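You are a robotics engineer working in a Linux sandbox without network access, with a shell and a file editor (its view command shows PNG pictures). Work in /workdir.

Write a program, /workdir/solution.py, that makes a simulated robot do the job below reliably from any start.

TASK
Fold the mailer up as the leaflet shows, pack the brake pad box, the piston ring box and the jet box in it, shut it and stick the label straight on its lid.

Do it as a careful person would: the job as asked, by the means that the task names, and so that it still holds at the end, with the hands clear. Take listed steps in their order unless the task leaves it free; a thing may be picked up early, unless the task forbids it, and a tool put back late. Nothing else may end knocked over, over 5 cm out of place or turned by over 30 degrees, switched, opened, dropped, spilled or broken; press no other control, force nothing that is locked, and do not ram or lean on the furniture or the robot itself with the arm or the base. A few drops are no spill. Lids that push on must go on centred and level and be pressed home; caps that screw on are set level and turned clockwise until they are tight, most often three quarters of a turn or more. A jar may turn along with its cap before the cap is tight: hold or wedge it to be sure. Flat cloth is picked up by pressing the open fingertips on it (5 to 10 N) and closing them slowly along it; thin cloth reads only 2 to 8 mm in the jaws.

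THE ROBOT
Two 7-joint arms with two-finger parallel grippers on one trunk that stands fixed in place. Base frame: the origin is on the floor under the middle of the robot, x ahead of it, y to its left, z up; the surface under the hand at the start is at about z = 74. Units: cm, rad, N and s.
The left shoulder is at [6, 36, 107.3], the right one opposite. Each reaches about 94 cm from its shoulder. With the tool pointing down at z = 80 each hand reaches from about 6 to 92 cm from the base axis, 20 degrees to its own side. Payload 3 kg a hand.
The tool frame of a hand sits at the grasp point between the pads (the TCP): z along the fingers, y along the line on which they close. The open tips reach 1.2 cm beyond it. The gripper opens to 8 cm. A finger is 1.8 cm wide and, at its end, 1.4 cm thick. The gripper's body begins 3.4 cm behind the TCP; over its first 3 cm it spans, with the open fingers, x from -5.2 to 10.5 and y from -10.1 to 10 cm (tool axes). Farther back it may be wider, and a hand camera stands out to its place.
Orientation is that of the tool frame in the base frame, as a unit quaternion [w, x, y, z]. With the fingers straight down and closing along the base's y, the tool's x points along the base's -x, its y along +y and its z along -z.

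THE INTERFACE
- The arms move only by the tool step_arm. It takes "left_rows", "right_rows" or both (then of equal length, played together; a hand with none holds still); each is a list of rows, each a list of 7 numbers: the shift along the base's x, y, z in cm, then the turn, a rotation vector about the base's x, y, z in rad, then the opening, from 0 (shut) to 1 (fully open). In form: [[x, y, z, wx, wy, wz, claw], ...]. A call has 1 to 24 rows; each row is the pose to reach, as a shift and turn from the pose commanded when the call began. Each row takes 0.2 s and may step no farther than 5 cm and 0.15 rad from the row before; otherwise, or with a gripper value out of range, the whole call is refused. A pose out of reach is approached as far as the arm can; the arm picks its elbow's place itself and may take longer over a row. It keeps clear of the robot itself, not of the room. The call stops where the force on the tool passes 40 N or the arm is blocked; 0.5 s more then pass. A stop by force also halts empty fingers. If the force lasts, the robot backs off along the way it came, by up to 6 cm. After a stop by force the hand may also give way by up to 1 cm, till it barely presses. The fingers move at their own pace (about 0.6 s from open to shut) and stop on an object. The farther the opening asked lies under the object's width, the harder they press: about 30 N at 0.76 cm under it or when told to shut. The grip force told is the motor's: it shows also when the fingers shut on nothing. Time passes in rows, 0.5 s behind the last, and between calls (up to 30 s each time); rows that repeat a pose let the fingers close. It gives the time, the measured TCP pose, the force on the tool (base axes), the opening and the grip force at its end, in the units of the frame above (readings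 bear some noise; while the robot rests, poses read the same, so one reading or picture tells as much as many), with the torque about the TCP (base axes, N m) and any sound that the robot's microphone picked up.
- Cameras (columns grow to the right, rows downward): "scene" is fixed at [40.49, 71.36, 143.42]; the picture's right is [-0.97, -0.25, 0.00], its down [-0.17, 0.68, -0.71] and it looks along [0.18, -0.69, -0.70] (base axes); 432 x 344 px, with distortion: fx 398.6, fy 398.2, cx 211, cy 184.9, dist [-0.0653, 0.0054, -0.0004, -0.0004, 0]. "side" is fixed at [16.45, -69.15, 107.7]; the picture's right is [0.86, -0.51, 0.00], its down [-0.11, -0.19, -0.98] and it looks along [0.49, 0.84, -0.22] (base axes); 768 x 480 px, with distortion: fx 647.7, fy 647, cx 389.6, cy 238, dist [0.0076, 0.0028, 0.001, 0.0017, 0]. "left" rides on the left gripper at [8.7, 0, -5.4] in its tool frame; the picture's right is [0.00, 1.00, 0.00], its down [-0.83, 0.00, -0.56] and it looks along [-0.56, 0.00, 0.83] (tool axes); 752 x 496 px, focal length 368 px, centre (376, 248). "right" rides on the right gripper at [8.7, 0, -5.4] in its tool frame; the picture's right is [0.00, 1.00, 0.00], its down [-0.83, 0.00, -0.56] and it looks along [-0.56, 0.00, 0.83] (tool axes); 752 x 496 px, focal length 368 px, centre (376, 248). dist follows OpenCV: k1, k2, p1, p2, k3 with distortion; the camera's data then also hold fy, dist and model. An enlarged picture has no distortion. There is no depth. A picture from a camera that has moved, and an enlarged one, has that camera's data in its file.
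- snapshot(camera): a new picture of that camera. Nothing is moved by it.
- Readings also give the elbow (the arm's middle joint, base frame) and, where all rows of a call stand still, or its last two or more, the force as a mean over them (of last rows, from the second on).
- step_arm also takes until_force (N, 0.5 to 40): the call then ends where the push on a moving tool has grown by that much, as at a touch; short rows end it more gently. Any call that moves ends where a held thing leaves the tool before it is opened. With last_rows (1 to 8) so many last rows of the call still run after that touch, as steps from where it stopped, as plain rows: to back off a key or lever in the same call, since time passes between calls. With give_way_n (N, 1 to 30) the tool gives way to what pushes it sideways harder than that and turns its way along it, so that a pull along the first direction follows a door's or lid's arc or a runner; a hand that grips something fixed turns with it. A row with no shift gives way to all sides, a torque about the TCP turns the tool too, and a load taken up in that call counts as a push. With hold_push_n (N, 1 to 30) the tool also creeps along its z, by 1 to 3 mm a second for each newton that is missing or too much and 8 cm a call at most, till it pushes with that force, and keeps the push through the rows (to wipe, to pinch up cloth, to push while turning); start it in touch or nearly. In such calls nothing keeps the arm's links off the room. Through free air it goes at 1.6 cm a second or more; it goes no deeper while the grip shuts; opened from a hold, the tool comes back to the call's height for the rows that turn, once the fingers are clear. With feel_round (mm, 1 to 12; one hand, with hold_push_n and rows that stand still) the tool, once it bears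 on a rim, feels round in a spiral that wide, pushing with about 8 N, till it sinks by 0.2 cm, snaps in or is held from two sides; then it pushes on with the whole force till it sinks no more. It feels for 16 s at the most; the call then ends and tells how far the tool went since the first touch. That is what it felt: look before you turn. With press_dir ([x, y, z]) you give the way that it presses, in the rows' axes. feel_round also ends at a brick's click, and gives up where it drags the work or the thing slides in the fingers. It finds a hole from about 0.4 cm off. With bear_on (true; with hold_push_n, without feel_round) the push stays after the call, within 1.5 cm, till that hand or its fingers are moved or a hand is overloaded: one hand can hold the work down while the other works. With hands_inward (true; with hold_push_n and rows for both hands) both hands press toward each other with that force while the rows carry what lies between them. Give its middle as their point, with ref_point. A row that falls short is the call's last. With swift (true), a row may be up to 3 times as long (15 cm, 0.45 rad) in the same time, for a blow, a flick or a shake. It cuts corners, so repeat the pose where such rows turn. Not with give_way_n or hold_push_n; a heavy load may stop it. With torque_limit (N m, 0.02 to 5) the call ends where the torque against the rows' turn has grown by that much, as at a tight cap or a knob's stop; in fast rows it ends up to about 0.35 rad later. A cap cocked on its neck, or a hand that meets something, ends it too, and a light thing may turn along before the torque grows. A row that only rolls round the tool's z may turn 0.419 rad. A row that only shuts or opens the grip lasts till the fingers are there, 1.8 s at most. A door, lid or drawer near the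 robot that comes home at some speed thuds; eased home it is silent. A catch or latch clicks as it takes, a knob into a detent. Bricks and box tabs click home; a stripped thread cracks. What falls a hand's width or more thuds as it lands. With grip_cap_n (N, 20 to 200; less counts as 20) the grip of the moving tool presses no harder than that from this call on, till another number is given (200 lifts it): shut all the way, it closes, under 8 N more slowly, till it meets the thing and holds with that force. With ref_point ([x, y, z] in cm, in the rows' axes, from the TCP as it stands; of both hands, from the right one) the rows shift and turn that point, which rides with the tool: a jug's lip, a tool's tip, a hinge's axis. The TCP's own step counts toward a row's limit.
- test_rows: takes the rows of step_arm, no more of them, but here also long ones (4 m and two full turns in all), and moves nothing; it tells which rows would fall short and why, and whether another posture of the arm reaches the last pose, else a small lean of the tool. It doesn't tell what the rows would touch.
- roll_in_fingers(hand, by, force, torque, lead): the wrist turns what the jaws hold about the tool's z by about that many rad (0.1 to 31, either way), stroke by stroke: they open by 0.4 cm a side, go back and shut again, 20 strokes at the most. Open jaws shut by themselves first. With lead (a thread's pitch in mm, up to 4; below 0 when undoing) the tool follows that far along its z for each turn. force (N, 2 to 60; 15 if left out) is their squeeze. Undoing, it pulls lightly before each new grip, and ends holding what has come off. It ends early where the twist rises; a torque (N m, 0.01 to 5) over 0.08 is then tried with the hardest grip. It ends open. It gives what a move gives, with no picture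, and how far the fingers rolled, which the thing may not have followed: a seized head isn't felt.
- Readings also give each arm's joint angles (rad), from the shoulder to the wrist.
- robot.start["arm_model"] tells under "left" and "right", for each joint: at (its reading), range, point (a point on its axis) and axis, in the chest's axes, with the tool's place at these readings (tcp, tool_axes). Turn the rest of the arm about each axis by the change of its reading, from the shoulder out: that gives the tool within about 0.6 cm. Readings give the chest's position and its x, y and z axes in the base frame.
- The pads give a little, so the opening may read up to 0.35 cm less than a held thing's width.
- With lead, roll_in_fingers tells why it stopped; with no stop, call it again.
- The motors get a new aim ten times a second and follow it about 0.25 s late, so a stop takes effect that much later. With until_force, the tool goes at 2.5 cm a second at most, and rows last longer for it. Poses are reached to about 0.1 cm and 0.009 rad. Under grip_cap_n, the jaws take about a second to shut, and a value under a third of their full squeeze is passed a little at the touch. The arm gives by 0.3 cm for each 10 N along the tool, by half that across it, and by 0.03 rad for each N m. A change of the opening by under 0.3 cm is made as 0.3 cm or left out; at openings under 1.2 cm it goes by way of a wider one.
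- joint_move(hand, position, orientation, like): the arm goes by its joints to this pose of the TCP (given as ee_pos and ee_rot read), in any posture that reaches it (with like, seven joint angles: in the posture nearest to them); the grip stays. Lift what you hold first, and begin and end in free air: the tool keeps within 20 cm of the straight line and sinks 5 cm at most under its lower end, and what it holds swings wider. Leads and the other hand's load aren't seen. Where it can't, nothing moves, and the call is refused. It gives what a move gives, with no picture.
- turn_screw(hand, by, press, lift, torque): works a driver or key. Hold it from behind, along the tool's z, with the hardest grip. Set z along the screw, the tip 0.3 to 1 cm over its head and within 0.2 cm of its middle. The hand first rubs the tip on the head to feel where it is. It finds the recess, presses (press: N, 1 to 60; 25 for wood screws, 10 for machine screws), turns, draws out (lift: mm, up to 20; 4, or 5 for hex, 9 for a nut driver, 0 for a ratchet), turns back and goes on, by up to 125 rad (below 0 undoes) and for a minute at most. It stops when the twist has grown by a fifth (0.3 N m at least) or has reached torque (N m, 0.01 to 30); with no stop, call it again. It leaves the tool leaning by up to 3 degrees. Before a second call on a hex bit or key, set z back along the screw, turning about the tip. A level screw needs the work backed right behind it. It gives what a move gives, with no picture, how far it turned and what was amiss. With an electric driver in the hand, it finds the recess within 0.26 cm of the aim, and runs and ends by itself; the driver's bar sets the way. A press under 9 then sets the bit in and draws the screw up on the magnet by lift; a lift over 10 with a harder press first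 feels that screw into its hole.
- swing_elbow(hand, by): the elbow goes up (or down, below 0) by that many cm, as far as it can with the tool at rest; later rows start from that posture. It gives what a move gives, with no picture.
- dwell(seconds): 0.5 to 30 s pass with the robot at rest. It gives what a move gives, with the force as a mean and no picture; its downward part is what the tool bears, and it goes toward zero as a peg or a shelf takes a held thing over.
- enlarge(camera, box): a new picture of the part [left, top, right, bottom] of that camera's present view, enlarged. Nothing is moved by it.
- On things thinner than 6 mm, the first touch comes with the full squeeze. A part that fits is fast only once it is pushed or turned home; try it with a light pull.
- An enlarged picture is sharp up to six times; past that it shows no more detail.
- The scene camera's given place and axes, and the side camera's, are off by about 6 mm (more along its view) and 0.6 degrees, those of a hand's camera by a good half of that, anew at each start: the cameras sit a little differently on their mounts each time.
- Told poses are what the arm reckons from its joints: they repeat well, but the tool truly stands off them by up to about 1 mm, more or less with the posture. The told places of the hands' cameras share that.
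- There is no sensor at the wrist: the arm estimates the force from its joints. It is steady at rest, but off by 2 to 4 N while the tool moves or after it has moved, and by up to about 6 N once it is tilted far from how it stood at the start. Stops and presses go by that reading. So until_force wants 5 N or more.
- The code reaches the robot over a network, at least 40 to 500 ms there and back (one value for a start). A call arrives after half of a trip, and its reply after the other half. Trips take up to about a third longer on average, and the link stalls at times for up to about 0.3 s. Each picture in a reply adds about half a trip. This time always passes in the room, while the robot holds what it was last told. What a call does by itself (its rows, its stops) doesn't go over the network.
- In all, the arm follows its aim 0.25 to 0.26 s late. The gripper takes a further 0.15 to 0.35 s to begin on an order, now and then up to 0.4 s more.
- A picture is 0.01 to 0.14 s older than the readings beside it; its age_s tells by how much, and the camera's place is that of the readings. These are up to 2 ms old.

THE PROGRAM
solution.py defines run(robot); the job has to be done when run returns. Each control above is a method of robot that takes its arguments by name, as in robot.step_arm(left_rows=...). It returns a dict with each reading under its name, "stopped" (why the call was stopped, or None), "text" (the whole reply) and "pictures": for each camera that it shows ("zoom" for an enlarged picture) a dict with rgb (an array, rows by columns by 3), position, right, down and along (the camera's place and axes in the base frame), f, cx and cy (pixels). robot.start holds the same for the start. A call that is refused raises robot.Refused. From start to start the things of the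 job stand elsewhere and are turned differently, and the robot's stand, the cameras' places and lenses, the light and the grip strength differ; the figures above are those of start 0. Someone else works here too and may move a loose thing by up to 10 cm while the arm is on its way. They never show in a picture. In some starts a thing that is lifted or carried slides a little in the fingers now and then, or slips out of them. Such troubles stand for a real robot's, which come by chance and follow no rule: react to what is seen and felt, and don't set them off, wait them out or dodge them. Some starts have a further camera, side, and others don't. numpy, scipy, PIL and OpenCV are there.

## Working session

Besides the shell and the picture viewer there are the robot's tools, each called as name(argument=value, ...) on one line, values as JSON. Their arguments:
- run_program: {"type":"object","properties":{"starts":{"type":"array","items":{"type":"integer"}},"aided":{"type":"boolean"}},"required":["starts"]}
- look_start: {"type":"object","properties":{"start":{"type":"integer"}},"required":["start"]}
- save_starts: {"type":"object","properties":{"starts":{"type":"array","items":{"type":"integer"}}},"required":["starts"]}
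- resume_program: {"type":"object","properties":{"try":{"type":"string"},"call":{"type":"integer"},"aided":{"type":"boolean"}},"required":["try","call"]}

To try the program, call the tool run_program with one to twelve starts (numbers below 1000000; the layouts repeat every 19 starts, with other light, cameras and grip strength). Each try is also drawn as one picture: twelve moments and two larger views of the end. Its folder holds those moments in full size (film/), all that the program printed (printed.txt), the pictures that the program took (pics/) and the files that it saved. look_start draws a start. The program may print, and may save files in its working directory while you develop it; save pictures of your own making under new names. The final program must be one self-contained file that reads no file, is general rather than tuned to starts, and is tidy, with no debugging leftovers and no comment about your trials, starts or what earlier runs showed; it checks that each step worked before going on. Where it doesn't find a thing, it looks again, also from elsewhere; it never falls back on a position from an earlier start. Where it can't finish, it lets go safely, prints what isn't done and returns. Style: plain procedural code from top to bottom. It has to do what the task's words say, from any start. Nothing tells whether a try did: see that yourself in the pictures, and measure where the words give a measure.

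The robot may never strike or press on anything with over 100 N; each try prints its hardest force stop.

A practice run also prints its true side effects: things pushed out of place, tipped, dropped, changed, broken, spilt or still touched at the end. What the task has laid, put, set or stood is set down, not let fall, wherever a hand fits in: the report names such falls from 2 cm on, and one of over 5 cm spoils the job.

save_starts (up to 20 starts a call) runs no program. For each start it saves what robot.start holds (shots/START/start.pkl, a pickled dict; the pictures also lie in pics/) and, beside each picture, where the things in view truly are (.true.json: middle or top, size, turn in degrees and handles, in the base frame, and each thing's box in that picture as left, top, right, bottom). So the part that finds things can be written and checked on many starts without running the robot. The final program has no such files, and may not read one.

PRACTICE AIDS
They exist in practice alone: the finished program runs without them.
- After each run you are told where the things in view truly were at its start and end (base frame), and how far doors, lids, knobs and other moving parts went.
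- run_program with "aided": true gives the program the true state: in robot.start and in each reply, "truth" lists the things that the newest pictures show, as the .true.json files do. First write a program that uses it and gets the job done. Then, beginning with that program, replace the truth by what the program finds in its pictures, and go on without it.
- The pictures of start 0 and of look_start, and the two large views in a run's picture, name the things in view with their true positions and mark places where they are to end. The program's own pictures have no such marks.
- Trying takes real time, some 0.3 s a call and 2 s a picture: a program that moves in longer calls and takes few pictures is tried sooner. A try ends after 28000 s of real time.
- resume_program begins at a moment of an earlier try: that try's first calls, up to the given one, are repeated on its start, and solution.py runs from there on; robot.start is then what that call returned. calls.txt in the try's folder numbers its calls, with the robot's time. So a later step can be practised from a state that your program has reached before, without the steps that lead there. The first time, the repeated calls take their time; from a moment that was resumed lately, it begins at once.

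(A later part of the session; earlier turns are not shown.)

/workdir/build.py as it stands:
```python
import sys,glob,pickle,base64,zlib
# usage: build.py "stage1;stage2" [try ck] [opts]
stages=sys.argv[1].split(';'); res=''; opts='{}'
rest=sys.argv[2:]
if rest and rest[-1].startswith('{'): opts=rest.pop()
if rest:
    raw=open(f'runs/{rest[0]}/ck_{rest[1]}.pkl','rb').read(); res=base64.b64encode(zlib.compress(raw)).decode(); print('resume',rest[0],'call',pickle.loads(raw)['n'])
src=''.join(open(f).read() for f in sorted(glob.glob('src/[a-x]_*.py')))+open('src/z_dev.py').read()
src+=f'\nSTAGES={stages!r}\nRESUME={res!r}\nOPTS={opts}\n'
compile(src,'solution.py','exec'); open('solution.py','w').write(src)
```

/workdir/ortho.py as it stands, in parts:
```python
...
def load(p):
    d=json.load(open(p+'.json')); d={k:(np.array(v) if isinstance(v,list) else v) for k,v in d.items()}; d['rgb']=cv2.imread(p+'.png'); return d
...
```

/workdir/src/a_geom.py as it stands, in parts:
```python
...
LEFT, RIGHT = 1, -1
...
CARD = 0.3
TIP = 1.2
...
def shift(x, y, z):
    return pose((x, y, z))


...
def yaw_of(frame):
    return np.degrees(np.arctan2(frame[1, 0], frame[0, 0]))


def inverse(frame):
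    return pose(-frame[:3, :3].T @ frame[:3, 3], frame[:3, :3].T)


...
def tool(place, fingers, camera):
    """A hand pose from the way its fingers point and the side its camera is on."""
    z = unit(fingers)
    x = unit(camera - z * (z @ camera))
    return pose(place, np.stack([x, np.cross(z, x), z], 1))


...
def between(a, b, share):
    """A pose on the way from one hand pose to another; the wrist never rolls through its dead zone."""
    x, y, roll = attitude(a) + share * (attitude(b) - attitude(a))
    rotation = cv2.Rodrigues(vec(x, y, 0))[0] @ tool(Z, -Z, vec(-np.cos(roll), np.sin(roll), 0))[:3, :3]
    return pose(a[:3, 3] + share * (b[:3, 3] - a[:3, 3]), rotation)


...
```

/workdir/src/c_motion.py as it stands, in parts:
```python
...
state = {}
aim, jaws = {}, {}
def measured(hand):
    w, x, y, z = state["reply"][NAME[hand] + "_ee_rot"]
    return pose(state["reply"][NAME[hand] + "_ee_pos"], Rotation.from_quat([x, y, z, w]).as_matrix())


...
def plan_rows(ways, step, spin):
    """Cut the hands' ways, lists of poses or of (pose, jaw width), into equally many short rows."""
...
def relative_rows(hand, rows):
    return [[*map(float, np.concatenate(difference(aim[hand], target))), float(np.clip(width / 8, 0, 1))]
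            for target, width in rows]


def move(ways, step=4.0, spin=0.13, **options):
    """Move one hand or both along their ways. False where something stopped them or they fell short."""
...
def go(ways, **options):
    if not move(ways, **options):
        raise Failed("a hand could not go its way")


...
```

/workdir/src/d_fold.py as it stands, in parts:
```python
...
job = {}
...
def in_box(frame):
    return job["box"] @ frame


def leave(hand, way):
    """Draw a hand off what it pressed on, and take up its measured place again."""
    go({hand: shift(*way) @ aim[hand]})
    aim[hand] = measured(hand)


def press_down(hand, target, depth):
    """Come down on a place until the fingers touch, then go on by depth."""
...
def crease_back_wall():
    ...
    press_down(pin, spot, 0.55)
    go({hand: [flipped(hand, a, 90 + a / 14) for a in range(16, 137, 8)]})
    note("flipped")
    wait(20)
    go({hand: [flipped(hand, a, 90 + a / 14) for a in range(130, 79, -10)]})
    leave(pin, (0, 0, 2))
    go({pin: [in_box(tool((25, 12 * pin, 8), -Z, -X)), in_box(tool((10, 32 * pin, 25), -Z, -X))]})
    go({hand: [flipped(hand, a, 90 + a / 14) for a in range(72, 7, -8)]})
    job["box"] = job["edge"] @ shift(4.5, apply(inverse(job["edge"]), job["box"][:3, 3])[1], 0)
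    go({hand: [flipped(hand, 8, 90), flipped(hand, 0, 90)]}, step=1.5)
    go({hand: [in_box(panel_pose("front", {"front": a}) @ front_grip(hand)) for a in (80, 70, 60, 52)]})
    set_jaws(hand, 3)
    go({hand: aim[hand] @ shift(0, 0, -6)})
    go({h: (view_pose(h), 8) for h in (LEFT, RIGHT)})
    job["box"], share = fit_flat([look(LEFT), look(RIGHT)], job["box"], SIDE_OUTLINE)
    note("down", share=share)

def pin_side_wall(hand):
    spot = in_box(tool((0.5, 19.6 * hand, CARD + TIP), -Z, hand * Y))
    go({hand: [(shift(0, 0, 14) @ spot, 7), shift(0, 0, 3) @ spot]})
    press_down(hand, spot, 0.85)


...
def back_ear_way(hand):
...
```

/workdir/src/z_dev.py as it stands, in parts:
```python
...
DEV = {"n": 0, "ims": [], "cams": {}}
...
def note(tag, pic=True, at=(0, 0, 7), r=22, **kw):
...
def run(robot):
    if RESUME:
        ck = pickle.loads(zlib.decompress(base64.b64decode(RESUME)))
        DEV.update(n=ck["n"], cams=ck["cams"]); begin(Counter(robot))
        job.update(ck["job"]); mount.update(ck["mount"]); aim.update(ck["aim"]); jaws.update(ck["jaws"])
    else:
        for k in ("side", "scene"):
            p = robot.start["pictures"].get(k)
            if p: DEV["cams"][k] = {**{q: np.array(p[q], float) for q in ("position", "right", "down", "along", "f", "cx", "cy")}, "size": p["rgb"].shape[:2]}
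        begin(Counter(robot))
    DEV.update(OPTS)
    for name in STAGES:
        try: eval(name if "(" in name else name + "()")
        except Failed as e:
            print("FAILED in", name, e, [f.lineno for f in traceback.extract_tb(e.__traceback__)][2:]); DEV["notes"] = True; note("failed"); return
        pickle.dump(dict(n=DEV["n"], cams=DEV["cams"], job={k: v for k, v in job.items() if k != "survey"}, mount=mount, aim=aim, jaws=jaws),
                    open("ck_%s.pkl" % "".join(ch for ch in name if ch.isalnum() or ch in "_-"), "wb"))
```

View /workdir/v/f.jpg

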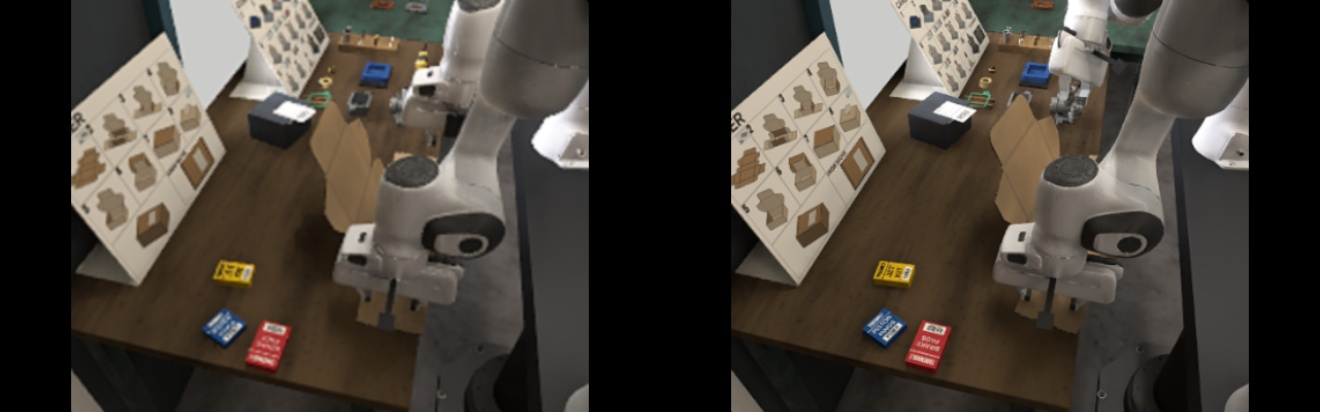

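```bash
cd /workdir && python3 - <<'E'
s=open('src/z_dev.py').read()
s=s.replace('''    if pic:
''','''    save_ck(str(DEV["n"]))
    if pic:
''',1)
old=s[s.index("        pickle.dump(dict("):]
s=s.replace(old,'''        save_ck("".join(ch for ch in name if ch.isalnum() or ch in "_-"))


def save_ck(name):
    pickle.dump(dict(n=DEV["n"], cams=DEV["cams"], job={k: v for k, v in job.items() if k != "survey"}, mount=mount, aim=aim, jaws=jaws), open("ck_%s.pkl" % name, "wb"))


def arms(tag=""):
    r = state["reply"]
    print(tag, *["%s j%s e%s f%s" % (n[0], np.round(r[n + "_joint angles"], 2).tolist(), np.round(r[n + "_elbow"]).astype(int), np.round(r[n + "_contact_force"]).astype(int)) for n in ("left", "right")])
''')
open('src/z_dev.py','w').write(s)
import pickle
c=pickle.load(open('runs/023_start0/ck_crease_back_wall.pkl','rb')); c.update(n=90,aim={},jaws={}); pickle.dump(c,open('runs/023_start0/ck_90.pkl','wb'))
E
cat > src/x_exp.py <<'E'


def roll_test():
    hand = RIGHT
    arms()
    way = [(in_box(p), width) for p, width in back_ear_way(hand)]
    above = shift(*(4 * hand * job["box"][:3, 1] + 14 * Z)) @ way[0][0]
    a = in_box(tool((-2, 24 * hand, 18), -Z, hand * Y))
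    go({hand: (a, 7)}); arms()
    for k in range(1, 11):
        go({hand: between(a, above, k / 10)}); arms(k)
E
python3 build.py roll_test 023_start0 90
```

```text
resume 023_start0 call 90
```

resume_program(try="023_start0", call=90, aided=true)

```text
start 0: the program ran to its end; ended at 203 s after 8 calls; force stops 1, the hardest at 198 N; side effects: parcel left inner is still touched; picture: runs/024_start0/film.png
truly, at the start (base frame, cm): mailer middle [49.4, 1.0, 74.1], turned -87.0 degrees; brake pad box middle [58.8, 34.4, 74.9], turned -2.0 degrees; mailer inside top [49.8, 1.0, 74.3], turned -87.0 degrees; piston ring box middle [67.0, 32.9, 74.8], turned -112.0 degrees; jet box middle [69.6, 21.7, 74.8], turned -85.0 degrees; label middle [71.1, -24.0, 81.5], turned -107.0 degrees; label feeder middle [75.0, -25.2, 77.7], turned -107.0 degrees; mailer right back ear middle [59.6, -10.7, 74.1], turned to 0.0 degrees (shut 90.0, open 0.0); mailer right lid wing middle [69.3, -9.3, 74.1], turned to 0.0 degrees (shut 90.0, open 0.0); mailer right wall top middle [50.3, -16.3, 74.1], turned to 0.0 degrees (shut 90.0, open 0.0); mailer right outer wall middle [50.1, -12.4, 74.1], turned to 0.0 degrees (shut 90.0, open 0.0); mailer right inner wall middle [50.6, -20.1, 74.1], turned to 0.0 degrees (shut 90.0, open 0.0); mailer left inner wall middle [48.2, 22.0, 74.1], turned to 0.0 degrees (shut 90.0, open 0.0); mailer back wall middle [59.1, 1.5, 74.1], turned to -0.0 degrees (shut 90.0, open 0.0); mailer left wall top middle [48.4, 18.2, 74.1], turned to 0.0 degrees (shut 90.0, open 0.0); mailer lid middle [68.6, 2.0, 74.1], turned to -0.0 degrees (shut 90.0, open 0.0)
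truly, at the end (base frame, cm): mailer middle [31.9, 2.5, 74.2], turned -116.0 degrees; brake pad box middle [58.8, 34.4, 74.9], turned -2.0 degrees; mailer inside top [32.3, 2.3, 74.3], turned -116.0 degrees; piston ring box middle [67.0, 32.9, 74.8], turned -112.0 degrees; jet box middle [69.6, 21.7, 74.8], turned -85.0 degrees; label middle [71.1, -24.0, 81.5], turned -107.0 degrees; mailer left inner wall middle [41.2, 21.5, 74.1], turned to 0.6 degrees (shut 90.0, open 0.0); mailer left wall top middle [39.5, 18.1, 74.2], turned to -0.5 degrees (shut 90.0, open 0.0); mailer left outer wall middle [37.8, 14.6, 74.2], turned to -0.2 degrees (shut 90.0, open 0.0); mailer right lid wing middle [37.9, -13.0, 85.8], turned to 0.9 degrees (shut 90.0, open 0.0); mailer left front ear middle [31.1, 16.5, 77.5], turned to -1.2 degrees (shut 90.0, open 0.0); mailer left back ear middle [44.2, 10.2, 77.2], turned to 0.5 degrees (shut 90.0, open 0.0); mailer tuck flap middle [46.7, -4.7, 93.9], turned to 0.1 degrees (shut 90.0, open 0.0); mailer left lid wing middle [47.9, 7.4, 85.8], turned to 0.6 degrees (shut 90.0, open 0.0); mailer right back ear middle [33.5, -11.9, 77.2], turned to 0.2 degrees (shut 90.0, open 0.0); mailer lid middle [42.9, -2.8, 85.8], turned to -0.6 degrees (shut 90.0, open 0.0)
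truly, parts that move: mailer right back ear turns from 90 (shut) to 0 (open) degrees: 0 at the start, 0 to 1.1 on the way, 0.2 at the end; mailer right lid wing turns from 90 (shut) to 0 (open) degrees: 0 at the start, 0 to 1.2 on the way, 0.9 at the end; mailer right wall top turns from 90 (shut) to 0 (open) degrees: 0 at the start, 0 to 0.1 on the way, 0.1 at the end; mailer right outer wall turns from 90 (shut) to 0 (open) degrees: 0 at the start, -0.1 to 0.2 on the way, 0 at the end; mailer right inner wall turns from 90 (shut) to 0 (open) degrees: 0 at the start, 0 to 0.1 on the way, 0.1 at the end; mailer left inner wall turns from 90 (shut) to 0 (open) degrees: 0 at the start, 0 to 0.6 on the way, 0.6 at the end; mailer back wall turns from 90 (shut) to 0 (open) degrees: -0 at the start, -0 to 133.2 on the way, 62.7 at the end; mailer left wall top turns from 90 (shut) to 0 (open) degrees: 0 at the start, -0.5 to 0.2 on the way, -0.5 at the end
 l j[0.73, 0.38, -0.18, 2.69, 0.65, 0.1, -1.66] e[ 21  24 134] f[-1  3 26] r j[-1.27, 0.2, 1.9, 2.76, -0.42, 0.48, -0.56] e[ 14 -37 139] f[1 0 0]
 l j[0.73, 0.38, -0.18, 2.69, 0.65, 0.1, -1.66] e[ 21  24 134] f[ 0  2 25] r j[-1.8, 0.58, 2.07, 2.82, -0.76, 0.78, -0.63] e[ 10 -51 136] f[1 1 2]
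1 l j[0.73, 0.38, -0.18, 2.69, 0.65, 0.1, -1.66] e[ 21  24 134] f[ 1  2 25] r j[-1.82, 0.56, 2.03, 2.83, -0.69, 0.68, -0.4] e[ 10 -51 136] f[ 0 -1  2]
2 l j[0.73, 0.38, -0.18, 2.69, 0.65, 0.1, -1.66] e[ 21  24 134] f[ 1  2 25] r j[-1.82, 0.54, 2.0, 2.84, -0.57, 0.58, -0.22] e[ 10 -51 136] f[0 0 1]
3 l j[0.73, 0.38, -0.18, 2.69, 0.65, 0.1, -1.66] e[ 21  24 134] f[ 1  2 25] r j[-1.8, 0.53, 1.94, 2.84, -0.45, 0.49, -0.04] e[ 10 -51 136] f[1 0 2]
4 l j[0.73, 0.38, -0.18, 2.69, 0.65, 0.1, -1.66] e[ 21  24 134] f[ 1  2 23] r j[-1.76, 0.52, 1.89, 2.84, -0.28, 0.42, 0.1] e[ 11 -51 136] f[1 1 2]
  #97 stopped in row 2 (left hand): the force on the tool passed its limit at 198 N (the readings are from stops so far: 1, the hardest at 198 N stopped in row 2 (left hand): the force on the tool passed its limit at 198 N (the readings are from after the stop); the commanded pose is now the measured one
FAILED in roll_test a hand could not go its way [769, 421]
[98] failed:  M=[ -8.4   0.9   0.2 -25.6   0. ] | L[-1  2 -1] 6.97 R[2 0 0] 6.97
```

```bash
cd /workdir && cat > src/x_exp.py <<'E'


def roll_test():
    hand = RIGHT
    way = [(in_box(p), width) for p, width in back_ear_way(hand)]
    above = shift(*(4 * hand * job["box"][:3, 1] + 14 * Z)) @ way[0][0]
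    a = in_box(tool((-2, 24 * hand, 18), -Z, hand * Y))
    rows = plan_rows({hand: [between(a, above, k / 40) for k in range(17, 30)]}, 4, 0.13)[hand]
    print(state["robot"].test_rows(right_rows=relative_rows(hand, rows))["text"][:900])
    for k in range(17, 24):
        ok = move({hand: between(a, above, k / 40)}); arms(k)
        print((inverse(job["box"]) @ measured(LEFT))[:3, 3], yaw_of(measured(LEFT)), (inverse(job["box"]) @ measured(RIGHT))[:3, 3])
        if not ok: print(state["reply"]["text"][:700]); break
E
python3 - <<'E'
import pickle
c=pickle.load(open('/workdir/runs/023_start0/ck_90.pkl','rb')); c.update(n=96); pickle.dump(c,open('/workdir/runs/024_start0/ck_96.pkl','wb'))
E
tail -9 runs/024_start0/calls.txt; python3 build.py roll_test 024_start0 96
```

```text
90 194.2 s enlarge
91 195.3 s dwell
92 196.8 s step_arm
93 198.0 s step_arm
94 199.2 s step_arm
95 200.3 s step_arm
96 201.6 s step_arm
97 202.5 s step_arm
98 202.5 s enlarge
resume 024_start0 call 96
```

resume_program(try="024_start0", call=96, aided=true)

```text
start 0: the program ran to its end; ended at 208 s after 9 calls; force stops 0; side effects: parcel left inner is still touched; picture: runs/025_start0/film.png
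truly, at the start (base frame, cm): mailer middle [49.4, 1.0, 74.1], turned -87.0 degrees; brake pad box middle [58.8, 34.4, 74.9], turned -2.0 degrees; mailer inside top [49.8, 1.0, 74.3], turned -87.0 degrees; piston ring box middle [67.0, 32.9, 74.8], turned -112.0 degrees; jet box middle [69.6, 21.7, 74.8], turned -85.0 degrees; label middle [71.1, -24.0, 81.5], turned -107.0 degrees; label feeder middle [75.0, -25.2, 77.7], turned -107.0 degrees; mailer right back ear middle [59.6, -10.7, 74.1], turned to 0.0 degrees (shut 90.0, open 0.0); mailer right lid wing middle [69.3, -9.3, 74.1], turned to 0.0 degrees (shut 90.0, open 0.0); mailer right wall top middle [50.3, -16.3, 74.1], turned to 0.0 degrees (shut 90.0, open 0.0); mailer right outer wall middle [50.1, -12.4, 74.1], turned to 0.0 degrees (shut 90.0, open 0.0); mailer right inner wall middle [50.6, -20.1, 74.1], turned to 0.0 degrees (shut 90.0, open 0.0); mailer left inner wall middle [48.2, 22.0, 74.1], turned to 0.0 degrees (shut 90.0, open 0.0); mailer back wall middle [59.1, 1.5, 74.1], turned to -0.0 degrees (shut 90.0, open 0.0); mailer left wall top middle [48.4, 18.2, 74.1], turned to 0.0 degrees (shut 90.0, open 0.0); mailer lid middle [68.6, 2.0, 74.1], turned to -0.0 degrees (shut 90.0, open 0.0)
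truly, at the end (base frame, cm): mailer middle [40.5, 1.4, 74.2], turned -90.0 degrees; brake pad box middle [58.8, 34.4, 74.9], turned -2.0 degrees; mailer inside top [40.9, 1.4, 74.3], turned -90.0 degrees; piston ring box middle [67.0, 32.9, 74.8], turned -112.0 degrees; jet box middle [69.6, 21.7, 74.8], turned -85.0 degrees; label middle [71.1, -24.0, 81.5], turned -107.0 degrees; mailer left inner wall middle [40.5, 22.5, 74.1], turned to 0.3 degrees (shut 90.0, open 0.0); mailer left wall top middle [40.5, 18.7, 74.1], turned to -0.3 degrees (shut 90.0, open 0.0); mailer left outer wall middle [40.5, 14.8, 74.2], turned to 0.0 degrees (shut 90.0, open 0.0); mailer left back ear middle [48.2, 13.7, 77.2], turned to 0.6 degrees (shut 90.0, open 0.0); mailer left front ear middle [33.6, 13.7, 77.5], turned to -1.3 degrees (shut 90.0, open 0.0); mailer right lid wing middle [52.6, -10.0, 85.8], turned to 1.1 degrees (shut 90.0, open 0.0); mailer right inner wall middle [40.4, -19.7, 74.2], turned to 0.1 degrees (shut 90.0, open 0.0); mailer left lid wing middle [52.7, 12.7, 85.8], turned to 0.6 degrees (shut 90.0, open 0.0); mailer right wall top middle [40.4, -15.9, 74.2], turned to 0.1 degrees (shut 90.0, open 0.0); mailer right back ear middle [48.1, -10.9, 77.2], turned to 0.5 degrees (shut 90.0, open 0.0)
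truly, parts that move: mailer right back ear turns from 90 (shut) to 0 (open) degrees: 0 at the start, 0 to 0.5 on the way, 0.5 at the end; mailer right lid wing turns from 90 (shut) to 0 (open) degrees: 0 at the start, 0 to 1.1 on the way, 1.1 at the end; mailer right wall top turns from 90 (shut) to 0 (open) degrees: 0 at the start, 0 to 0.1 on the way, 0.1 at the end; mailer right outer wall turns from 90 (shut) to 0 (open) degrees: 0 at the start, 0 to 0 on the way, 0 at the end; mailer right inner wall turns from 90 (shut) to 0 (open) degrees: 0 at the start, 0 to 0.1 on the way, 0.1 at the end; mailer left inner wall turns from 90 (shut) to 0 (open) degrees: 0 at the start, 0 to 0.3 on the way, 0.3 at the end; mailer back wall turns from 90 (shut) to 0 (open) degrees: -0 at the start, -0 to -0 on the way, -0 at the end; mailer left wall top turns from 90 (shut) to 0 (open) degrees: 0 at the start, -0.3 to 0 on the way, -0.3 at the end
every row is in reach
17 l j[0.72, 0.38, -0.18, 2.69, 0.65, 0.1, -1.66] e[ 21  24 134] f[ 0  1 26] r j[-1.74, 0.52, 1.86, 2.83, -0.24, 0.42, 0.14] e[ 12 -51 136] f[ 1 -1  0]
[ 0.6 19.5  1.5] 89.59508532447622 [  1.6 -22.9  17.2]
18 l j[0.73, 0.38, -0.18, 2.69, 0.65, 0.1, -1.66] e[ 21  24 134] f[ 0  1 25] r j[-1.72, 0.52, 1.85, 2.83, -0.2, 0.41, 0.19] e[ 12 -51 136] f[ 1 -1  1]
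[ 0.6 19.5  1.5] 89.59514174552903 [  1.8 -22.9  17.2]
19 l j[0.72, 0.38, -0.18, 2.69, 0.65, 0.1, -1.66] e[ 21  24 134] f[ 1  0 25] r j[-1.71, 0.53, 1.83, 2.83, -0.17, 0.4, 0.22] e[ 12 -51 136] f[1 0 1]
[ 0.6 19.5  1.5] 89.59508532447622 [  2.  -22.8  17.1]
20 l j[0.73, 0.38, -0.18, 2.69, 0.65, 0.1, -1.66] e[ 21  24 134] f[ 0  2 26] r j[-1.69, 0.53, 1.8, 2.83, -0.13, 0.38, 0.26] e[ 12 -51 135] f[0 0 1]
[ 0.6 19.5  1.5] 89.59508532447622 [  2.2 -22.6  17.1]
21 l j[0.73, 0.38, -0.18, 2.69, 0.65, 0.1, -1.66] e[ 21  24 134] f[ 0  2 26] r j[-1.68, 0.54, 1.78, 2.82, -0.09, 0.38, 0.3] e[ 12 -51 135] f[1 1 0]
[ 0.6 19.5  1.5] 89.59508451556361 [  2.4 -22.6  17.1]
22 l j[0.72, 0.38, -0.18, 2.69, 0.65, 0.1, -1.66] e[ 21  24 134] f[ 0  1 25] r j[-1.66, 0.55, 1.76, 2.82, -0.05, 0.38, 0.33] e[ 13 -52 135] f[1 1 0]
[ 0.6 19.5  1.5] 89.59514174552903 [  2.6 -22.6  17. ]
23 l j[0.73, 0.38, -0.18, 2.69, 0.65, 0.1, -1.66] e[ 21  24 134] f[ 0  1 26] r j[-1.64, 0.55, 1.75, 2.81, -0.02, 0.37, 0.38] e[ 13 -52 135] f[0 0 2]
[ 0.6 19.5  1.5] 89.59508532447622 [  2.8 -22.5  17. ]
```

```bash
cd /workdir && cat > src/x_exp.py <<'E'


def roll_test():
    hand = RIGHT
    way = [(in_box(p), width) for p, width in back_ear_way(hand)]
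    above = shift(*(4 * hand * job["box"][:3, 1] + 14 * Z)) @ way[0][0]
    a = in_box(tool((-2, 24 * hand, 18), -Z, hand * Y))
    aim[hand] = between(a, above, 0.4)
    rows = plan_rows({hand: [between(a, above, 0.5)]}, 4, 0.13)[hand]
    print([np.round(r, 3).tolist() for r in relative_rows(hand, rows)])
    ok = move({hand: between(a, above, 0.5)}); arms()
    print((inverse(job["box"]) @ measured(LEFT))[:3, 3], yaw_of(measured(LEFT)), (inverse(job["box"]) @ measured(RIGHT))[:3, 3])
    print(state["reply"]["text"][:1200])
E
python3 build.py roll_test 024_start0 96
```

```text
resume 024_start0 call 96
```

resume_program(try="024_start0", call=96)

```text
start 0: the program ran to its end; ended at 204 s after 2 calls; force stops 0; side effects: parcel left inner is still touched; picture: runs/026_start0/film.png
truly, at the start (base frame, cm): mailer middle [49.4, 1.0, 74.1], turned -87.0 degrees; brake pad box middle [58.8, 34.4, 74.9], turned -2.0 degrees; mailer inside top [49.8, 1.0, 74.3], turned -87.0 degrees; piston ring box middle [67.0, 32.9, 74.8], turned -112.0 degrees; jet box middle [69.6, 21.7, 74.8], turned -85.0 degrees; label middle [71.1, -24.0, 81.5], turned -107.0 degrees; label feeder middle [75.0, -25.2, 77.7], turned -107.0 degrees; mailer right back ear middle [59.6, -10.7, 74.1], turned to 0.0 degrees (shut 90.0, open 0.0); mailer right lid wing middle [69.3, -9.3, 74.1], turned to 0.0 degrees (shut 90.0, open 0.0); mailer right wall top middle [50.3, -16.3, 74.1], turned to 0.0 degrees (shut 90.0, open 0.0); mailer right outer wall middle [50.1, -12.4, 74.1], turned to 0.0 degrees (shut 90.0, open 0.0); mailer right inner wall middle [50.6, -20.1, 74.1], turned to 0.0 degrees (shut 90.0, open 0.0); mailer left inner wall middle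 [48.2, 22.0, 74.1], turned to 0.0 degrees (shut 90.0, open 0.0); mailer back wall middle [59.1, 1.5, 74.1], turned to -0.0 degrees (shut 90.0, open 0.0); mailer left wall top middle [48.4, 18.2, 74.1], turned to 0.0 degrees (shut 90.0, open 0.0); mailer lid middle [68.6, 2.0, 74.1], turned to -0.0 degrees (shut 90.0, open 0.0)
truly, at the end (base frame, cm): mailer middle [40.5, 1.4, 74.2], turned -90.0 degrees; brake pad box middle [58.8, 34.4, 74.9], turned -2.0 degrees; mailer inside top [40.9, 1.4, 74.3], turned -90.0 degrees; piston ring box middle [67.0, 32.9, 74.8], turned -112.0 degrees; jet box middle [69.6, 21.7, 74.8], turned -85.0 degrees; label middle [71.1, -24.0, 81.5], turned -107.0 degrees; mailer left inner wall middle [40.5, 22.5, 74.1], turned to 0.3 degrees (shut 90.0, open 0.0); mailer left wall top middle [40.5, 18.7, 74.1], turned to -0.3 degrees (shut 90.0, open 0.0); mailer left outer wall middle [40.5, 14.8, 74.2], turned to 0.0 degrees (shut 90.0, open 0.0); mailer left back ear middle [48.2, 13.7, 77.2], turned to 0.6 degrees (shut 90.0, open 0.0); mailer left front ear middle [33.6, 13.7, 77.5], turned to -1.3 degrees (shut 90.0, open 0.0); mailer right lid wing middle [52.6, -10.0, 85.8], turned to 1.1 degrees (shut 90.0, open 0.0); mailer right inner wall middle [40.4, -19.7, 74.2], turned to 0.1 degrees (shut 90.0, open 0.0); mailer left lid wing middle [52.7, 12.7, 85.8], turned to 0.6 degrees (shut 90.0, open 0.0); mailer right wall top middle [40.4, -15.9, 74.2], turned to 0.1 degrees (shut 90.0, open 0.0); mailer right back ear middle [48.1, -10.9, 77.2], turned to 0.5 degrees (shut 90.0, open 0.0)
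truly, parts that move: mailer right back ear turns from 90 (shut) to 0 (open) degrees: 0 at the start, 0 to 0.5 on the way, 0.5 at the end; mailer right lid wing turns from 90 (shut) to 0 (open) degrees: 0 at the start, 0 to 1.1 on the way, 1.1 at the end; mailer right wall top turns from 90 (shut) to 0 (open) degrees: 0 at the start, 0 to 0.1 on the way, 0.1 at the end; mailer right outer wall turns from 90 (shut) to 0 (open) degrees: 0 at the start, 0 to 0 on the way, 0 at the end; mailer right inner wall turns from 90 (shut) to 0 (open) degrees: 0 at the start, 0 to 0.1 on the way, 0.1 at the end; mailer left inner wall turns from 90 (shut) to 0 (open) degrees: 0 at the start, 0 to 0.3 on the way, 0.3 at the end; mailer back wall turns from 90 (shut) to 0 (open) degrees: -0 at the start, -0 to -0 on the way, -0 at the end; mailer left wall top turns from 90 (shut) to 0 (open) degrees: 0 at the start, -0.3 to 0 on the way, -0.3 at the end
[[0.277, 0.086, -0.057, 0.032, 0.04, -0.097, 0.871], [0.554, 0.172, -0.114, 0.063, 0.083, -0.192, 0.871], [0.832, 0.257, -0.171, 0.094, 0.129, -0.286, 0.871]]
 l j[0.73, 0.38, -0.18, 2.69, 0.65, 0.1, -1.66] e[ 21  24 134] f[ 1  2 25] r j[-1.7, 0.53, 1.82, 2.83, -0.13, 0.38, 0.27] e[ 12 -51 136] f[2 1 2]
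[ 0.6 19.5  1.5] 89.59508532447622 [  2.1 -22.6  17.2]
clock: 203.9
left_ee_pos: [41.02, 21.04, 75.51]
left_ee_rot: [0.001, 0.71, 0.705, 0.001]
left_contact_force: [0.7, 2.5, 25.2]
left_wrist_torque: [0.01, 0.31, -0.02]
left_opening: 6.98
left_finger_force: 0.9
left_joint angles: [0.726, 0.377, -0.175, 2.686, 0.651, 0.105, -1.663]
left_elbow: [21.29, 24.3, 133.72]
right_ee_pos: [42.31, -21.12, 91.2]
right_ee_rot: [0.003, 0.006, 0.973, 0.232]
right_contact_force: [2.2, 0.7, 1.9]
right_wrist_torque: [-0.13, 0.06, 0.05]
right_opening: 6.97
right_finger_force: 0.0
right_joint angles: [-1.7, 0.527, 1.817, 2.833, -0.133, 0.377, 0.269]
right_elbow: [12.1, -51.11, 135.6]
right joints allow a turn about the tool's z of: [2.443, -4.712]
chest position: [-0.03, 0.0, 107.31]
chest axes: [[1.0, 0.0, 0.0004], [0.0, 1.0, 0.0], [-0.0004, 0.0, 1.0]]
```

```bash
cd /workdir && cat > src/x_exp.py <<'E'


def roll_test():
    hand = RIGHT
    way = [(in_box(p), width) for p, width in back_ear_way(hand)]
    above = shift(*(4 * hand * job["box"][:3, 1] + 14 * Z)) @ way[0][0]
    a = in_box(tool((-2, 24 * hand, 18), -Z, hand * Y))
    go({hand: (a, 7)})
    for k in range(1, 11):
        if not move({hand: between(a, above, k / 10)}):
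            print(k, state["reply"]["text"][:1500]); break
    arms()
    note("end", r=30)
E
python3 build.py roll_test 023_start0 90
```

```text
resume 023_start0 call 90
```

resume_program(try="023_start0", call=90, aided=true)

```text
start 0: the program ran to its end; ended at 199 s after 5 calls; force stops 1, the hardest at 177 N; side effects: parcel left inner is still touched; picture: runs/027_start0/film.png
truly, at the start (base frame, cm): mailer middle [49.4, 1.0, 74.1], turned -87.0 degrees; brake pad box middle [58.8, 34.4, 74.9], turned -2.0 degrees; mailer inside top [49.8, 1.0, 74.3], turned -87.0 degrees; piston ring box middle [67.0, 32.9, 74.8], turned -112.0 degrees; jet box middle [69.6, 21.7, 74.8], turned -85.0 degrees; label middle [71.1, -24.0, 81.5], turned -107.0 degrees; label feeder middle [75.0, -25.2, 77.7], turned -107.0 degrees; mailer right back ear middle [59.6, -10.7, 74.1], turned to 0.0 degrees (shut 90.0, open 0.0); mailer right lid wing middle [69.3, -9.3, 74.1], turned to 0.0 degrees (shut 90.0, open 0.0); mailer right wall top middle [50.3, -16.3, 74.1], turned to 0.0 degrees (shut 90.0, open 0.0); mailer right outer wall middle [50.1, -12.4, 74.1], turned to 0.0 degrees (shut 90.0, open 0.0); mailer right inner wall middle [50.6, -20.1, 74.1], turned to 0.0 degrees (shut 90.0, open 0.0); mailer left inner wall middle [48.2, 22.0, 74.1], turned to 0.0 degrees (shut 90.0, open 0.0); mailer back wall middle [59.1, 1.5, 74.1], turned to -0.0 degrees (shut 90.0, open 0.0); mailer left wall top middle [48.4, 18.2, 74.1], turned to 0.0 degrees (shut 90.0, open 0.0); mailer lid middle [68.6, 2.0, 74.1], turned to -0.0 degrees (shut 90.0, open 0.0)
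truly, at the end (base frame, cm): mailer middle [36.8, 1.1, 74.1], turned -101.0 degrees; brake pad box middle [58.8, 34.4, 74.9], turned -2.0 degrees; mailer inside top [37.2, 1.0, 74.3], turned -101.0 degrees; piston ring box middle [67.0, 32.9, 74.8], turned -112.0 degrees; jet box middle [69.6, 21.7, 74.8], turned -85.0 degrees; label middle [71.1, -24.0, 81.5], turned -107.0 degrees; mailer left inner wall middle [40.7, 21.8, 74.1], turned to 0.3 degrees (shut 90.0, open 0.0); mailer left wall top middle [40.0, 18.1, 74.2], turned to -0.3 degrees (shut 90.0, open 0.0); mailer left outer wall middle [39.3, 14.2, 74.2], turned to 0.0 degrees (shut 90.0, open 0.0); mailer left back ear middle [46.7, 11.7, 77.2], turned to 0.5 degrees (shut 90.0, open 0.0); mailer left front ear middle [32.4, 14.4, 77.5], turned to -1.3 degrees (shut 90.0, open 0.0); mailer right lid wing middle [46.8, -12.4, 85.8], turned to 0.9 degrees (shut 90.0, open 0.0); mailer right back ear middle [42.2, -12.4, 77.2], turned to 0.2 degrees (shut 90.0, open 0.0); mailer left lid wing middle [51.0, 10.0, 85.8], turned to 0.6 degrees (shut 90.0, open 0.0); mailer right inner wall middle [33.0, -19.7, 74.2], turned to 0.7 degrees (shut 90.0, open 0.0); mailer right wall top middle [33.7, -15.9, 74.2], turned to 0.7 degrees (shut 90.0, open 0.0)
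truly, parts that move: mailer right back ear turns from 90 (shut) to 0 (open) degrees: 0 at the start, 0 to 0.5 on the way, 0.2 at the end; mailer right lid wing turns from 90 (shut) to 0 (open) degrees: 0 at the start, 0 to 1.1 on the way, 0.9 at the end; mailer right wall top turns from 90 (shut) to 0 (open) degrees: 0 at the start, 0 to 0.7 on the way, 0.7 at the end; mailer right outer wall turns from 90 (shut) to 0 (open) degrees: 0 at the start, 0 to 0 on the way, 0 at the end; mailer right inner wall turns from 90 (shut) to 0 (open) degrees: 0 at the start, 0 to 0.7 on the way, 0.7 at the end; mailer left inner wall turns from 90 (shut) to 0 (open) degrees: 0 at the start, 0 to 0.4 on the way, 0.3 at the end; mailer back wall turns from 90 (shut) to 0 (open) degrees: -0 at the start, -0 to -0 on the way, -0 at the end; mailer left wall top turns from 90 (shut) to 0 (open) degrees: 0 at the start, -0.4 to 0 on the way, -0.3 at the end
  #94 stopped in row 3 (left hand): the force on the tool passed its limit at 177 N (the readings are from stops so far: 1, the hardest at 177 N stopped in row 3 (left hand): the force on the tool passed its limit at 177 N (the readings are from after the stop); the commanded pose is now the measured one
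2 clock: 199.2
left_ee_pos: [41.17, 20.95, 75.56]
left_ee_rot: [0.001, 0.711, 0.703, 0.001]
left_contact_force: [1.1, 0.2, 0.4]
left_wrist_torque: [0.01, -0.17, -0.13]
left_opening: 6.97
left_finger_force: 0.0
left_joint angles: [0.728, 0.377, -0.178, 2.684, 0.646, 0.106, -1.662]
left_elbow: [21.29, 24.3, 133.72]
right_ee_pos: [39.58, -22.05, 91.83]
right_ee_rot: [0.038, -0.499, 0.863, 0.07]
right_contact_force: [0.0, 0.3, 2.2]
right_wrist_torque: [0.02, -0.19, -0.29]
right_opening: 6.97
right_finger_force: 0.0
right_joint angles: [-1.815, 0.552, 2.0, 2.831, -0.616, 0.616, -0.29]
right_elbow: [9.99, -50.98, 136.02]
right joints allow a turn about the tool's z of: [2.793, -3.665]
chest position: [-0.01, 0.03, 107.31]
chest axes: [[1.0, -0.0001, 0.0002], [0.0001, 1.0, -0.0003], [-0.0002, 0.0003, 1.0]]
stops so far: 1, the hardest at 177 N
stopped in row 3 (left hand): the force on the tool passed its limit at 177 N (the readings are from after the stop); the commanded pose is now the measured one
 l j[0.73, 0.38, -0.18, 2.68, 0.65, 0.11, -1.66] e[ 21  24 134] f[1 0 0] r j[-1.82, 0.55, 2.0, 2.83, -0.62, 0.62, -0.29] e[ 10 -51 136] f[0 0 2]
[95] end:  M=[ -3.4  -0.4   0.2 -10.6   0. ] | L[1 0 0] 6.97 R[0 0 2] 6.97
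```

```bash
cd /workdir && cat > src/x_exp.py <<'E'


def shake(tag, n):
    hand = RIGHT
    a, b = in_box(tool((-2, 24 * hand, 22), -Z, hand * Y)), in_box(tool((2, 30 * hand, 26), -Z, -X))
    for k in range(n):
        if not move({hand: [a, b]}): print("stop at", k, state["reply"]["clock"]); break
    note(tag, pic=False)


def roll_test():
    leave(LEFT, (0, 0, 3))
    shake("free", 20)
    for u, w in ((3.5, 2), (0.5, 7), (0.4, 7)):
        spot = in_box(tool((u, 19.6, CARD + TIP), -Z, Y))
        go({LEFT: [(shift(0, 0, 3) @ spot, w)] * 3})
        press_down(LEFT, spot, 0.85)
        shake("pinned %s" % u, 20)
        leave(LEFT, (0, 0, 3))
E
python3 build.py roll_test 023_start0 90
```

```text
resume 023_start0 call 90
```

resume_program(try="023_start0", call=90, aided=true)

```text
start 0: the program ran to its end; ended at 597 s after 141 calls; force stops 1, the hardest at 168 N; side effects: none; picture: runs/028_start0/film.png
truly, at the start (base frame, cm): mailer middle [49.4, 1.0, 74.1], turned -87.0 degrees; brake pad box middle [58.8, 34.4, 74.9], turned -2.0 degrees; mailer inside top [49.8, 1.0, 74.3], turned -87.0 degrees; piston ring box middle [67.0, 32.9, 74.8], turned -112.0 degrees; jet box middle [69.6, 21.7, 74.8], turned -85.0 degrees; label middle [71.1, -24.0, 81.5], turned -107.0 degrees; label feeder middle [75.0, -25.2, 77.7], turned -107.0 degrees; mailer right back ear middle [59.6, -10.7, 74.1], turned to 0.0 degrees (shut 90.0, open 0.0); mailer right lid wing middle [69.3, -9.3, 74.1], turned to 0.0 degrees (shut 90.0, open 0.0); mailer right wall top middle [50.3, -16.3, 74.1], turned to 0.0 degrees (shut 90.0, open 0.0); mailer right outer wall middle [50.1, -12.4, 74.1], turned to 0.0 degrees (shut 90.0, open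 0.0); mailer right inner wall middle [50.6, -20.1, 74.1], turned to 0.0 degrees (shut 90.0, open 0.0); mailer left inner wall middle [48.2, 22.0, 74.1], turned to 0.0 degrees (shut 90.0, open 0.0); mailer back wall middle [59.1, 1.5, 74.1], turned to -0.0 degrees (shut 90.0, open 0.0); mailer left wall top middle [48.4, 18.2, 74.1], turned to 0.0 degrees (shut 90.0, open 0.0); mailer lid middle [68.6, 2.0, 74.1], turned to -0.0 degrees (shut 90.0, open 0.0)
truly, at the end (base frame, cm): mailer middle [37.2, 1.2, 74.1], turned -99.0 degrees; brake pad box middle [58.8, 34.4, 74.9], turned -2.0 degrees; mailer inside top [37.6, 1.1, 74.3], turned -99.0 degrees; piston ring box middle [67.0, 32.9, 74.8], turned -112.0 degrees; jet box middle [69.6, 21.7, 74.8], turned -85.0 degrees; label middle [71.1, -24.0, 81.5], turned -107.0 degrees; mailer left inner wall middle [40.7, 22.0, 74.2], turned to 0.3 degrees (shut 90.0, open 0.0); mailer left wall top middle [40.0, 18.2, 74.2], turned to -0.3 degrees (shut 90.0, open 0.0); mailer left outer wall middle [39.4, 14.4, 74.2], turned to 0.0 degrees (shut 90.0, open 0.0); mailer left front ear middle [32.4, 14.4, 77.5], turned to -1.2 degrees (shut 90.0, open 0.0); mailer left back ear middle [46.8, 12.0, 77.2], turned to 0.5 degrees (shut 90.0, open 0.0); mailer left lid wing middle [51.1, 10.4, 85.8], turned to 0.5 degrees (shut 90.0, open 0.0); mailer front wall middle [30.5, 2.3, 77.6], turned to 78.8 degrees (shut 90.0, open 0.0); mailer back wall middle [44.9, -0.1, 77.3], turned to 62.7 degrees (shut 90.0, open 0.0); mailer right lid wing middle [47.4, -12.0, 85.8], turned to 0.9 degrees (shut 90.0, open 0.0); mailer lid middle [49.3, -0.8, 85.8], turned to -0.6 degrees (shut 90.0, open 0.0)
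truly, parts that move: mailer right back ear turns from 90 (shut) to 0 (open) degrees: 0 at the start, 0 to 0.5 on the way, 0.2 at the end; mailer right lid wing turns from 90 (shut) to 0 (open) degrees: 0 at the start, 0 to 1.1 on the way, 0.9 at the end; mailer right wall top turns from 90 (shut) to 0 (open) degrees: 0 at the start, 0 to 0.1 on the way, 0.1 at the end; mailer right outer wall turns from 90 (shut) to 0 (open) degrees: 0 at the start, 0 to 0 on the way, 0 at the end; mailer right inner wall turns from 90 (shut) to 0 (open) degrees: 0 at the start, 0 to 0 on the way, 0 at the end; mailer left inner wall turns from 90 (shut) to 0 (open) degrees: 0 at the start, 0 to 0.6 on the way, 0.3 at the end; mailer back wall turns from 90 (shut) to 0 (open) degrees: -0 at the start, -0 to 62.7 on the way, 62.7 at the end; mailer left wall top turns from 90 (shut) to 0 (open) degrees: 0 at the start, -0.6 to 0 on the way, -0.3 at the end
[132] free: B=63 F=79 M=[ 0.1 -0.1  0.2  0.4  0. ] | L[ 0  0 -1] 6.97 R[1 1 0] 4.88
[177] pinned 3.5: B=63 F=79 M=[ 0.2 -0.   0.2  0.4  0. ] | L[-2  0 22] 2.00 R[1 0 0] 4.88
  #183 stopped in row 5 (left hand): the force on the tool passed its limit at 168 N (the readings are from stops so far: 1, the hardest at 168 N stopped in row 5 (left hand): the force on the tool passed its limit at 168 N (the readings are from after the stop); the commanded pose is now the measured one
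stop at 0 462.4
[184] pinned 0.5: B=63 F=79 M=[-3.1 -0.3  0.2 -8.6  0. ] | L[0 0 0] 7.02 R[0 0 1] 4.88
[230] pinned 0.4: B=63 F=79 M=[-3.1 -0.4  0.2 -8.6  0. ] | L[ 0  2 23] 7.06 R[0 0 1] 4.88
```

```bash
cd /workdir && echo > src/x_exp.py && sed -i 's/shift(4.5, apply(/shift(HALF_DEPTH + 1.2, apply(/; s/tool((0.5, 19.6 \* hand, CARD + TIP)/tool((0.7, 19.6 * hand, CARD + TIP)/' src/d_fold.py && python3 build.py "fold_ears;raise_side_wall(RIGHT);roll_side_wall(RIGHT)" 018_start0 crease_back_wall
```

```text
resume 018_start0 call 60
```

resume_program(try="018_start0", call=60, aided=true)

```text
start 0: the program ran to its end; ended at 370 s after 102 calls; force stops 1, the hardest at 44 N; side effects: parcel back is still touched; parcel left dust is still touched; parcel left back ear is still touched; parcel right inner is still touched; picture: runs/029_start0/film.png
truly, at the start (base frame, cm): mailer middle [49.4, 1.0, 74.1], turned -87.0 degrees; brake pad box middle [58.8, 34.4, 74.9], turned -2.0 degrees; mailer inside top [49.8, 1.0, 74.3], turned -87.0 degrees; piston ring box middle [67.0, 32.9, 74.8], turned -112.0 degrees; jet box middle [69.6, 21.7, 74.8], turned -85.0 degrees; label middle [71.1, -24.0, 81.5], turned -107.0 degrees; label feeder middle [75.0, -25.2, 77.7], turned -107.0 degrees; mailer right back ear middle [59.6, -10.7, 74.1], turned to 0.0 degrees (shut 90.0, open 0.0); mailer right lid wing middle [69.3, -9.3, 74.1], turned to 0.0 degrees (shut 90.0, open 0.0); mailer right wall top middle [50.3, -16.3, 74.1], turned to 0.0 degrees (shut 90.0, open 0.0); mailer right outer wall middle [50.1, -12.4, 74.1], turned to 0.0 degrees (shut 90.0, open 0.0); mailer right inner wall middle [50.6, -20.1, 74.1], turned to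 0.0 degrees (shut 90.0, open 0.0); mailer left inner wall middle [48.2, 22.0, 74.1], turned to 0.0 degrees (shut 90.0, open 0.0); mailer back wall middle [59.1, 1.5, 74.1], turned to -0.0 degrees (shut 90.0, open 0.0); mailer left wall top middle [48.4, 18.2, 74.1], turned to 0.0 degrees (shut 90.0, open 0.0); mailer lid middle [68.6, 2.0, 74.1], turned to -0.0 degrees (shut 90.0, open 0.0)
truly, at the end (base frame, cm): mailer middle [43.7, 2.6, 74.2], turned -89.0 degrees; brake pad box middle [58.8, 34.4, 74.9], turned -2.0 degrees; mailer inside top [44.1, 2.6, 74.4], turned -89.0 degrees; piston ring box middle [67.0, 32.9, 74.8], turned -112.0 degrees; jet box middle [69.6, 21.7, 74.8], turned -85.0 degrees; label middle [71.1, -24.0, 81.5], turned -107.0 degrees; mailer right inner wall middle [43.8, -11.6, 83.1], turned to -78.0 degrees (shut 90.0, open 0.0); mailer left back ear middle [49.4, 9.3, 77.7], turned to 172.0 degrees (shut 90.0, open 0.0); mailer right wall top middle [43.8, -11.7, 79.5], turned to 115.8 degrees (shut 90.0, open 0.0); mailer right outer wall middle [43.8, -9.7, 76.8], turned to 48.3 degrees (shut 90.0, open 0.0); mailer right front ear middle [39.6, -6.4, 78.0], turned to 102.5 degrees (shut 90.0, open 0.0); mailer right back ear middle [47.2, -6.6, 77.6], turned to 95.5 degrees (shut 90.0, open 0.0); mailer left outer wall middle [43.5, 16.0, 74.3], turned to 0.1 degrees (shut 90.0, open 0.0); mailer back wall middle [49.8, 2.6, 77.8], turned to 89.5 degrees (shut 90.0, open 0.0); mailer right lid wing middle [50.9, -8.8, 87.2], turned to -0.8 degrees (shut 90.0, open 0.0); mailer left lid wing middle [50.9, 13.9, 87.3], turned to -6.1 degrees (shut 90.0, open 0.0)
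truly, parts that move: mailer right back ear turns from 90 (shut) to 0 (open) degrees: 0 at the start, 0 to 172 on the way, 95.5 at the end; mailer right lid wing turns from 90 (shut) to 0 (open) degrees: 0 at the start, -5.6 to 1.2 on the way, -0.8 at the end; mailer right wall top turns from 90 (shut) to 0 (open) degrees: 0 at the start, -0.4 to 116.7 on the way, 115.8 at the end; mailer right outer wall turns from 90 (shut) to 0 (open) degrees: 0 at the start, -2.1 to 84.5 on the way, 48.3 at the end; mailer right inner wall turns from 90 (shut) to 0 (open) degrees: 0 at the start, -78.5 to 6.5 on the way, -78 at the end; mailer left inner wall turns from 90 (shut) to 0 (open) degrees: 0 at the start, 0 to 0.3 on the way, 0.2 at the end; mailer back wall turns from 90 (shut) to 0 (open) degrees: -0 at the start, -0 to 89.5 on the way, 89.5 at the end; mailer left wall top turns from 90 (shut) to 0 (open) degrees: 0 at the start, -0.3 to 1.1 on the way, 1.1 at the end
[69] stop: B=63 F=136 M=[ 0.2 -0.1  0.1  0.3  0. ] | L[-3  0 23] 6.98 R[-1  1  7] 0.00
[73] set: B=63 F=81 M=[ 0.2 -0.1  0.2  0.3  0. ] | L[-1  1 21] 6.98 R[1 1 0] 0.00
[86] ear squeezed: F=88 Rfe=172 M=[ 0.1 -0.1  0.2  0.3  0. ] | L[-2  0 22] 6.98 R[2 0 2] 0.76
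[91] ear set: F=80 Rfe=103 M=[ 0.1 -0.1  0.2  0.3  0. ] | L[-2  2 22] 6.98 R[ 1 -1  0] 4.82
[97] pushed: B=58 Rbe=112 Rfe=103 Ro=-2 M=[ 0.3 -0.1  0.3  0.3  1. ] | L[-1  1 22] 6.98 R[0 0 1] 0.00
[103] squeezed: B=89 Rbe=172 Rfe=103 Rw=-6 M=[-0.  -0.1  0.2 -0.7  0. ] | L[ 0  1 22] 6.98 R[ 4 -2  2] 0.50
[106] released: Rbe=96 M=[-0.  -0.1  0.2 -0.7  0. ] | L[ 0  1 22] 6.98 R[0 2 1] 5.47
[126] ear squeezed: F=89 Lfe=172 Rbe=96 Rfe=103 M=[ 0.1  0.   0.2 -0.7  0. ] | L[ 3  2 -2] 0.77 R[-3 -5 29] 6.95
[131] ear set: F=79 Lfe=100 Rbe=96 Rfe=103 M=[ 0.1  0.   0.2 -0.7  0. ] | L[ 1  0 -4] 4.86 R[-3 -6 29] 6.95
[137] pushed: B=59 F=79 Lbe=112 Lfe=100 Lo=-2 Rbe=96 M=[ 0.2  0.   0.4 -0.7  1. ] | L[-2  3 -3] 0.00 R[-2 -4 28] 6.97
[143] squeezed: B=89 Lbe=172 Lfe=100 Lw=-5 Rbe=96 M=[-0.   0.   0.2  0.3  0. ] | L[3 2 1] 0.52 R[-1 -4 29] 6.97
[147] tipped: B=87 Lbe=172 Lfe=100 Lw=-6 Lo=4 lid=-8 M=[ 0.2 -0.4  1.5  2.3  6. ] | L[ 1  1 -4] 0.49 R[2 0 2] 7.97
[149] under: B=87 Lbe=172 Lfe=100 Lw=-6 Lo=4 Rfe=102 M=[ 0.2 -0.4  1.5  2.3  6. ] | L[ 1  1 -3] 0.49 R[2 0 1] 7.97
[151] level: B=88 Lbe=172 Lfe=100 Lw=-7 Rfe=102 Ri=3 Ro=8 Rt=4 M=[ 0.2 -0.5  0.2  2.3  0. ] | L[-1  2 -1] 0.49 R[0 1 2] 7.97
[153] 60: B=88 Lbe=172 Lfe=100 Lw=-7 Rfe=102 Ri=6 Ro=41 Rt=8 M=[ 0.2 -0.4  0.2  2.3  0. ] | L[ 0  3 -2] 0.49 R[ 2 -1  0] 7.99
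[155] 125: B=88 Lbe=172 Lfe=100 Lw=-7 Rfe=102 Ri=4 Ro=84 Rt=5 M=[ 0.2 -0.4  0.2  2.3  0. ] | L[ 0  2 -1] 0.49 R[ 2 -2  0] 7.99
[159] rest: B=88 Lbe=172 Lfe=100 Lw=-7 lid=-7 M=[ 0.2 -0.4  0.2  2.3  0. ] | L[ 0  0 -3] 0.49 R[2 0 2] 7.97
  #161 stopped in row 18 (right hand): the force on the tool passed its limit at 44 N (the readings are fro stops so far: 1, the hardest at 44 N stopped in row 18 (right hand): the force on the tool passed its limit at 44 N (the readings are from after the stop); the commanded pose is now the measured one
FAILED in roll_side_wall(RIGHT) a hand could not go its way [746, 421]
[162] failed: B=90 Lbe=172 Lw=-6 Rbe=96 Rfe=102 Ri=-78 Ro=49 Rt=116 M=[0.6 1.  0.2 1.3 0. ] | L[ 2  3 -2] 0.50 R[ 3 -4  9] 2.56
```

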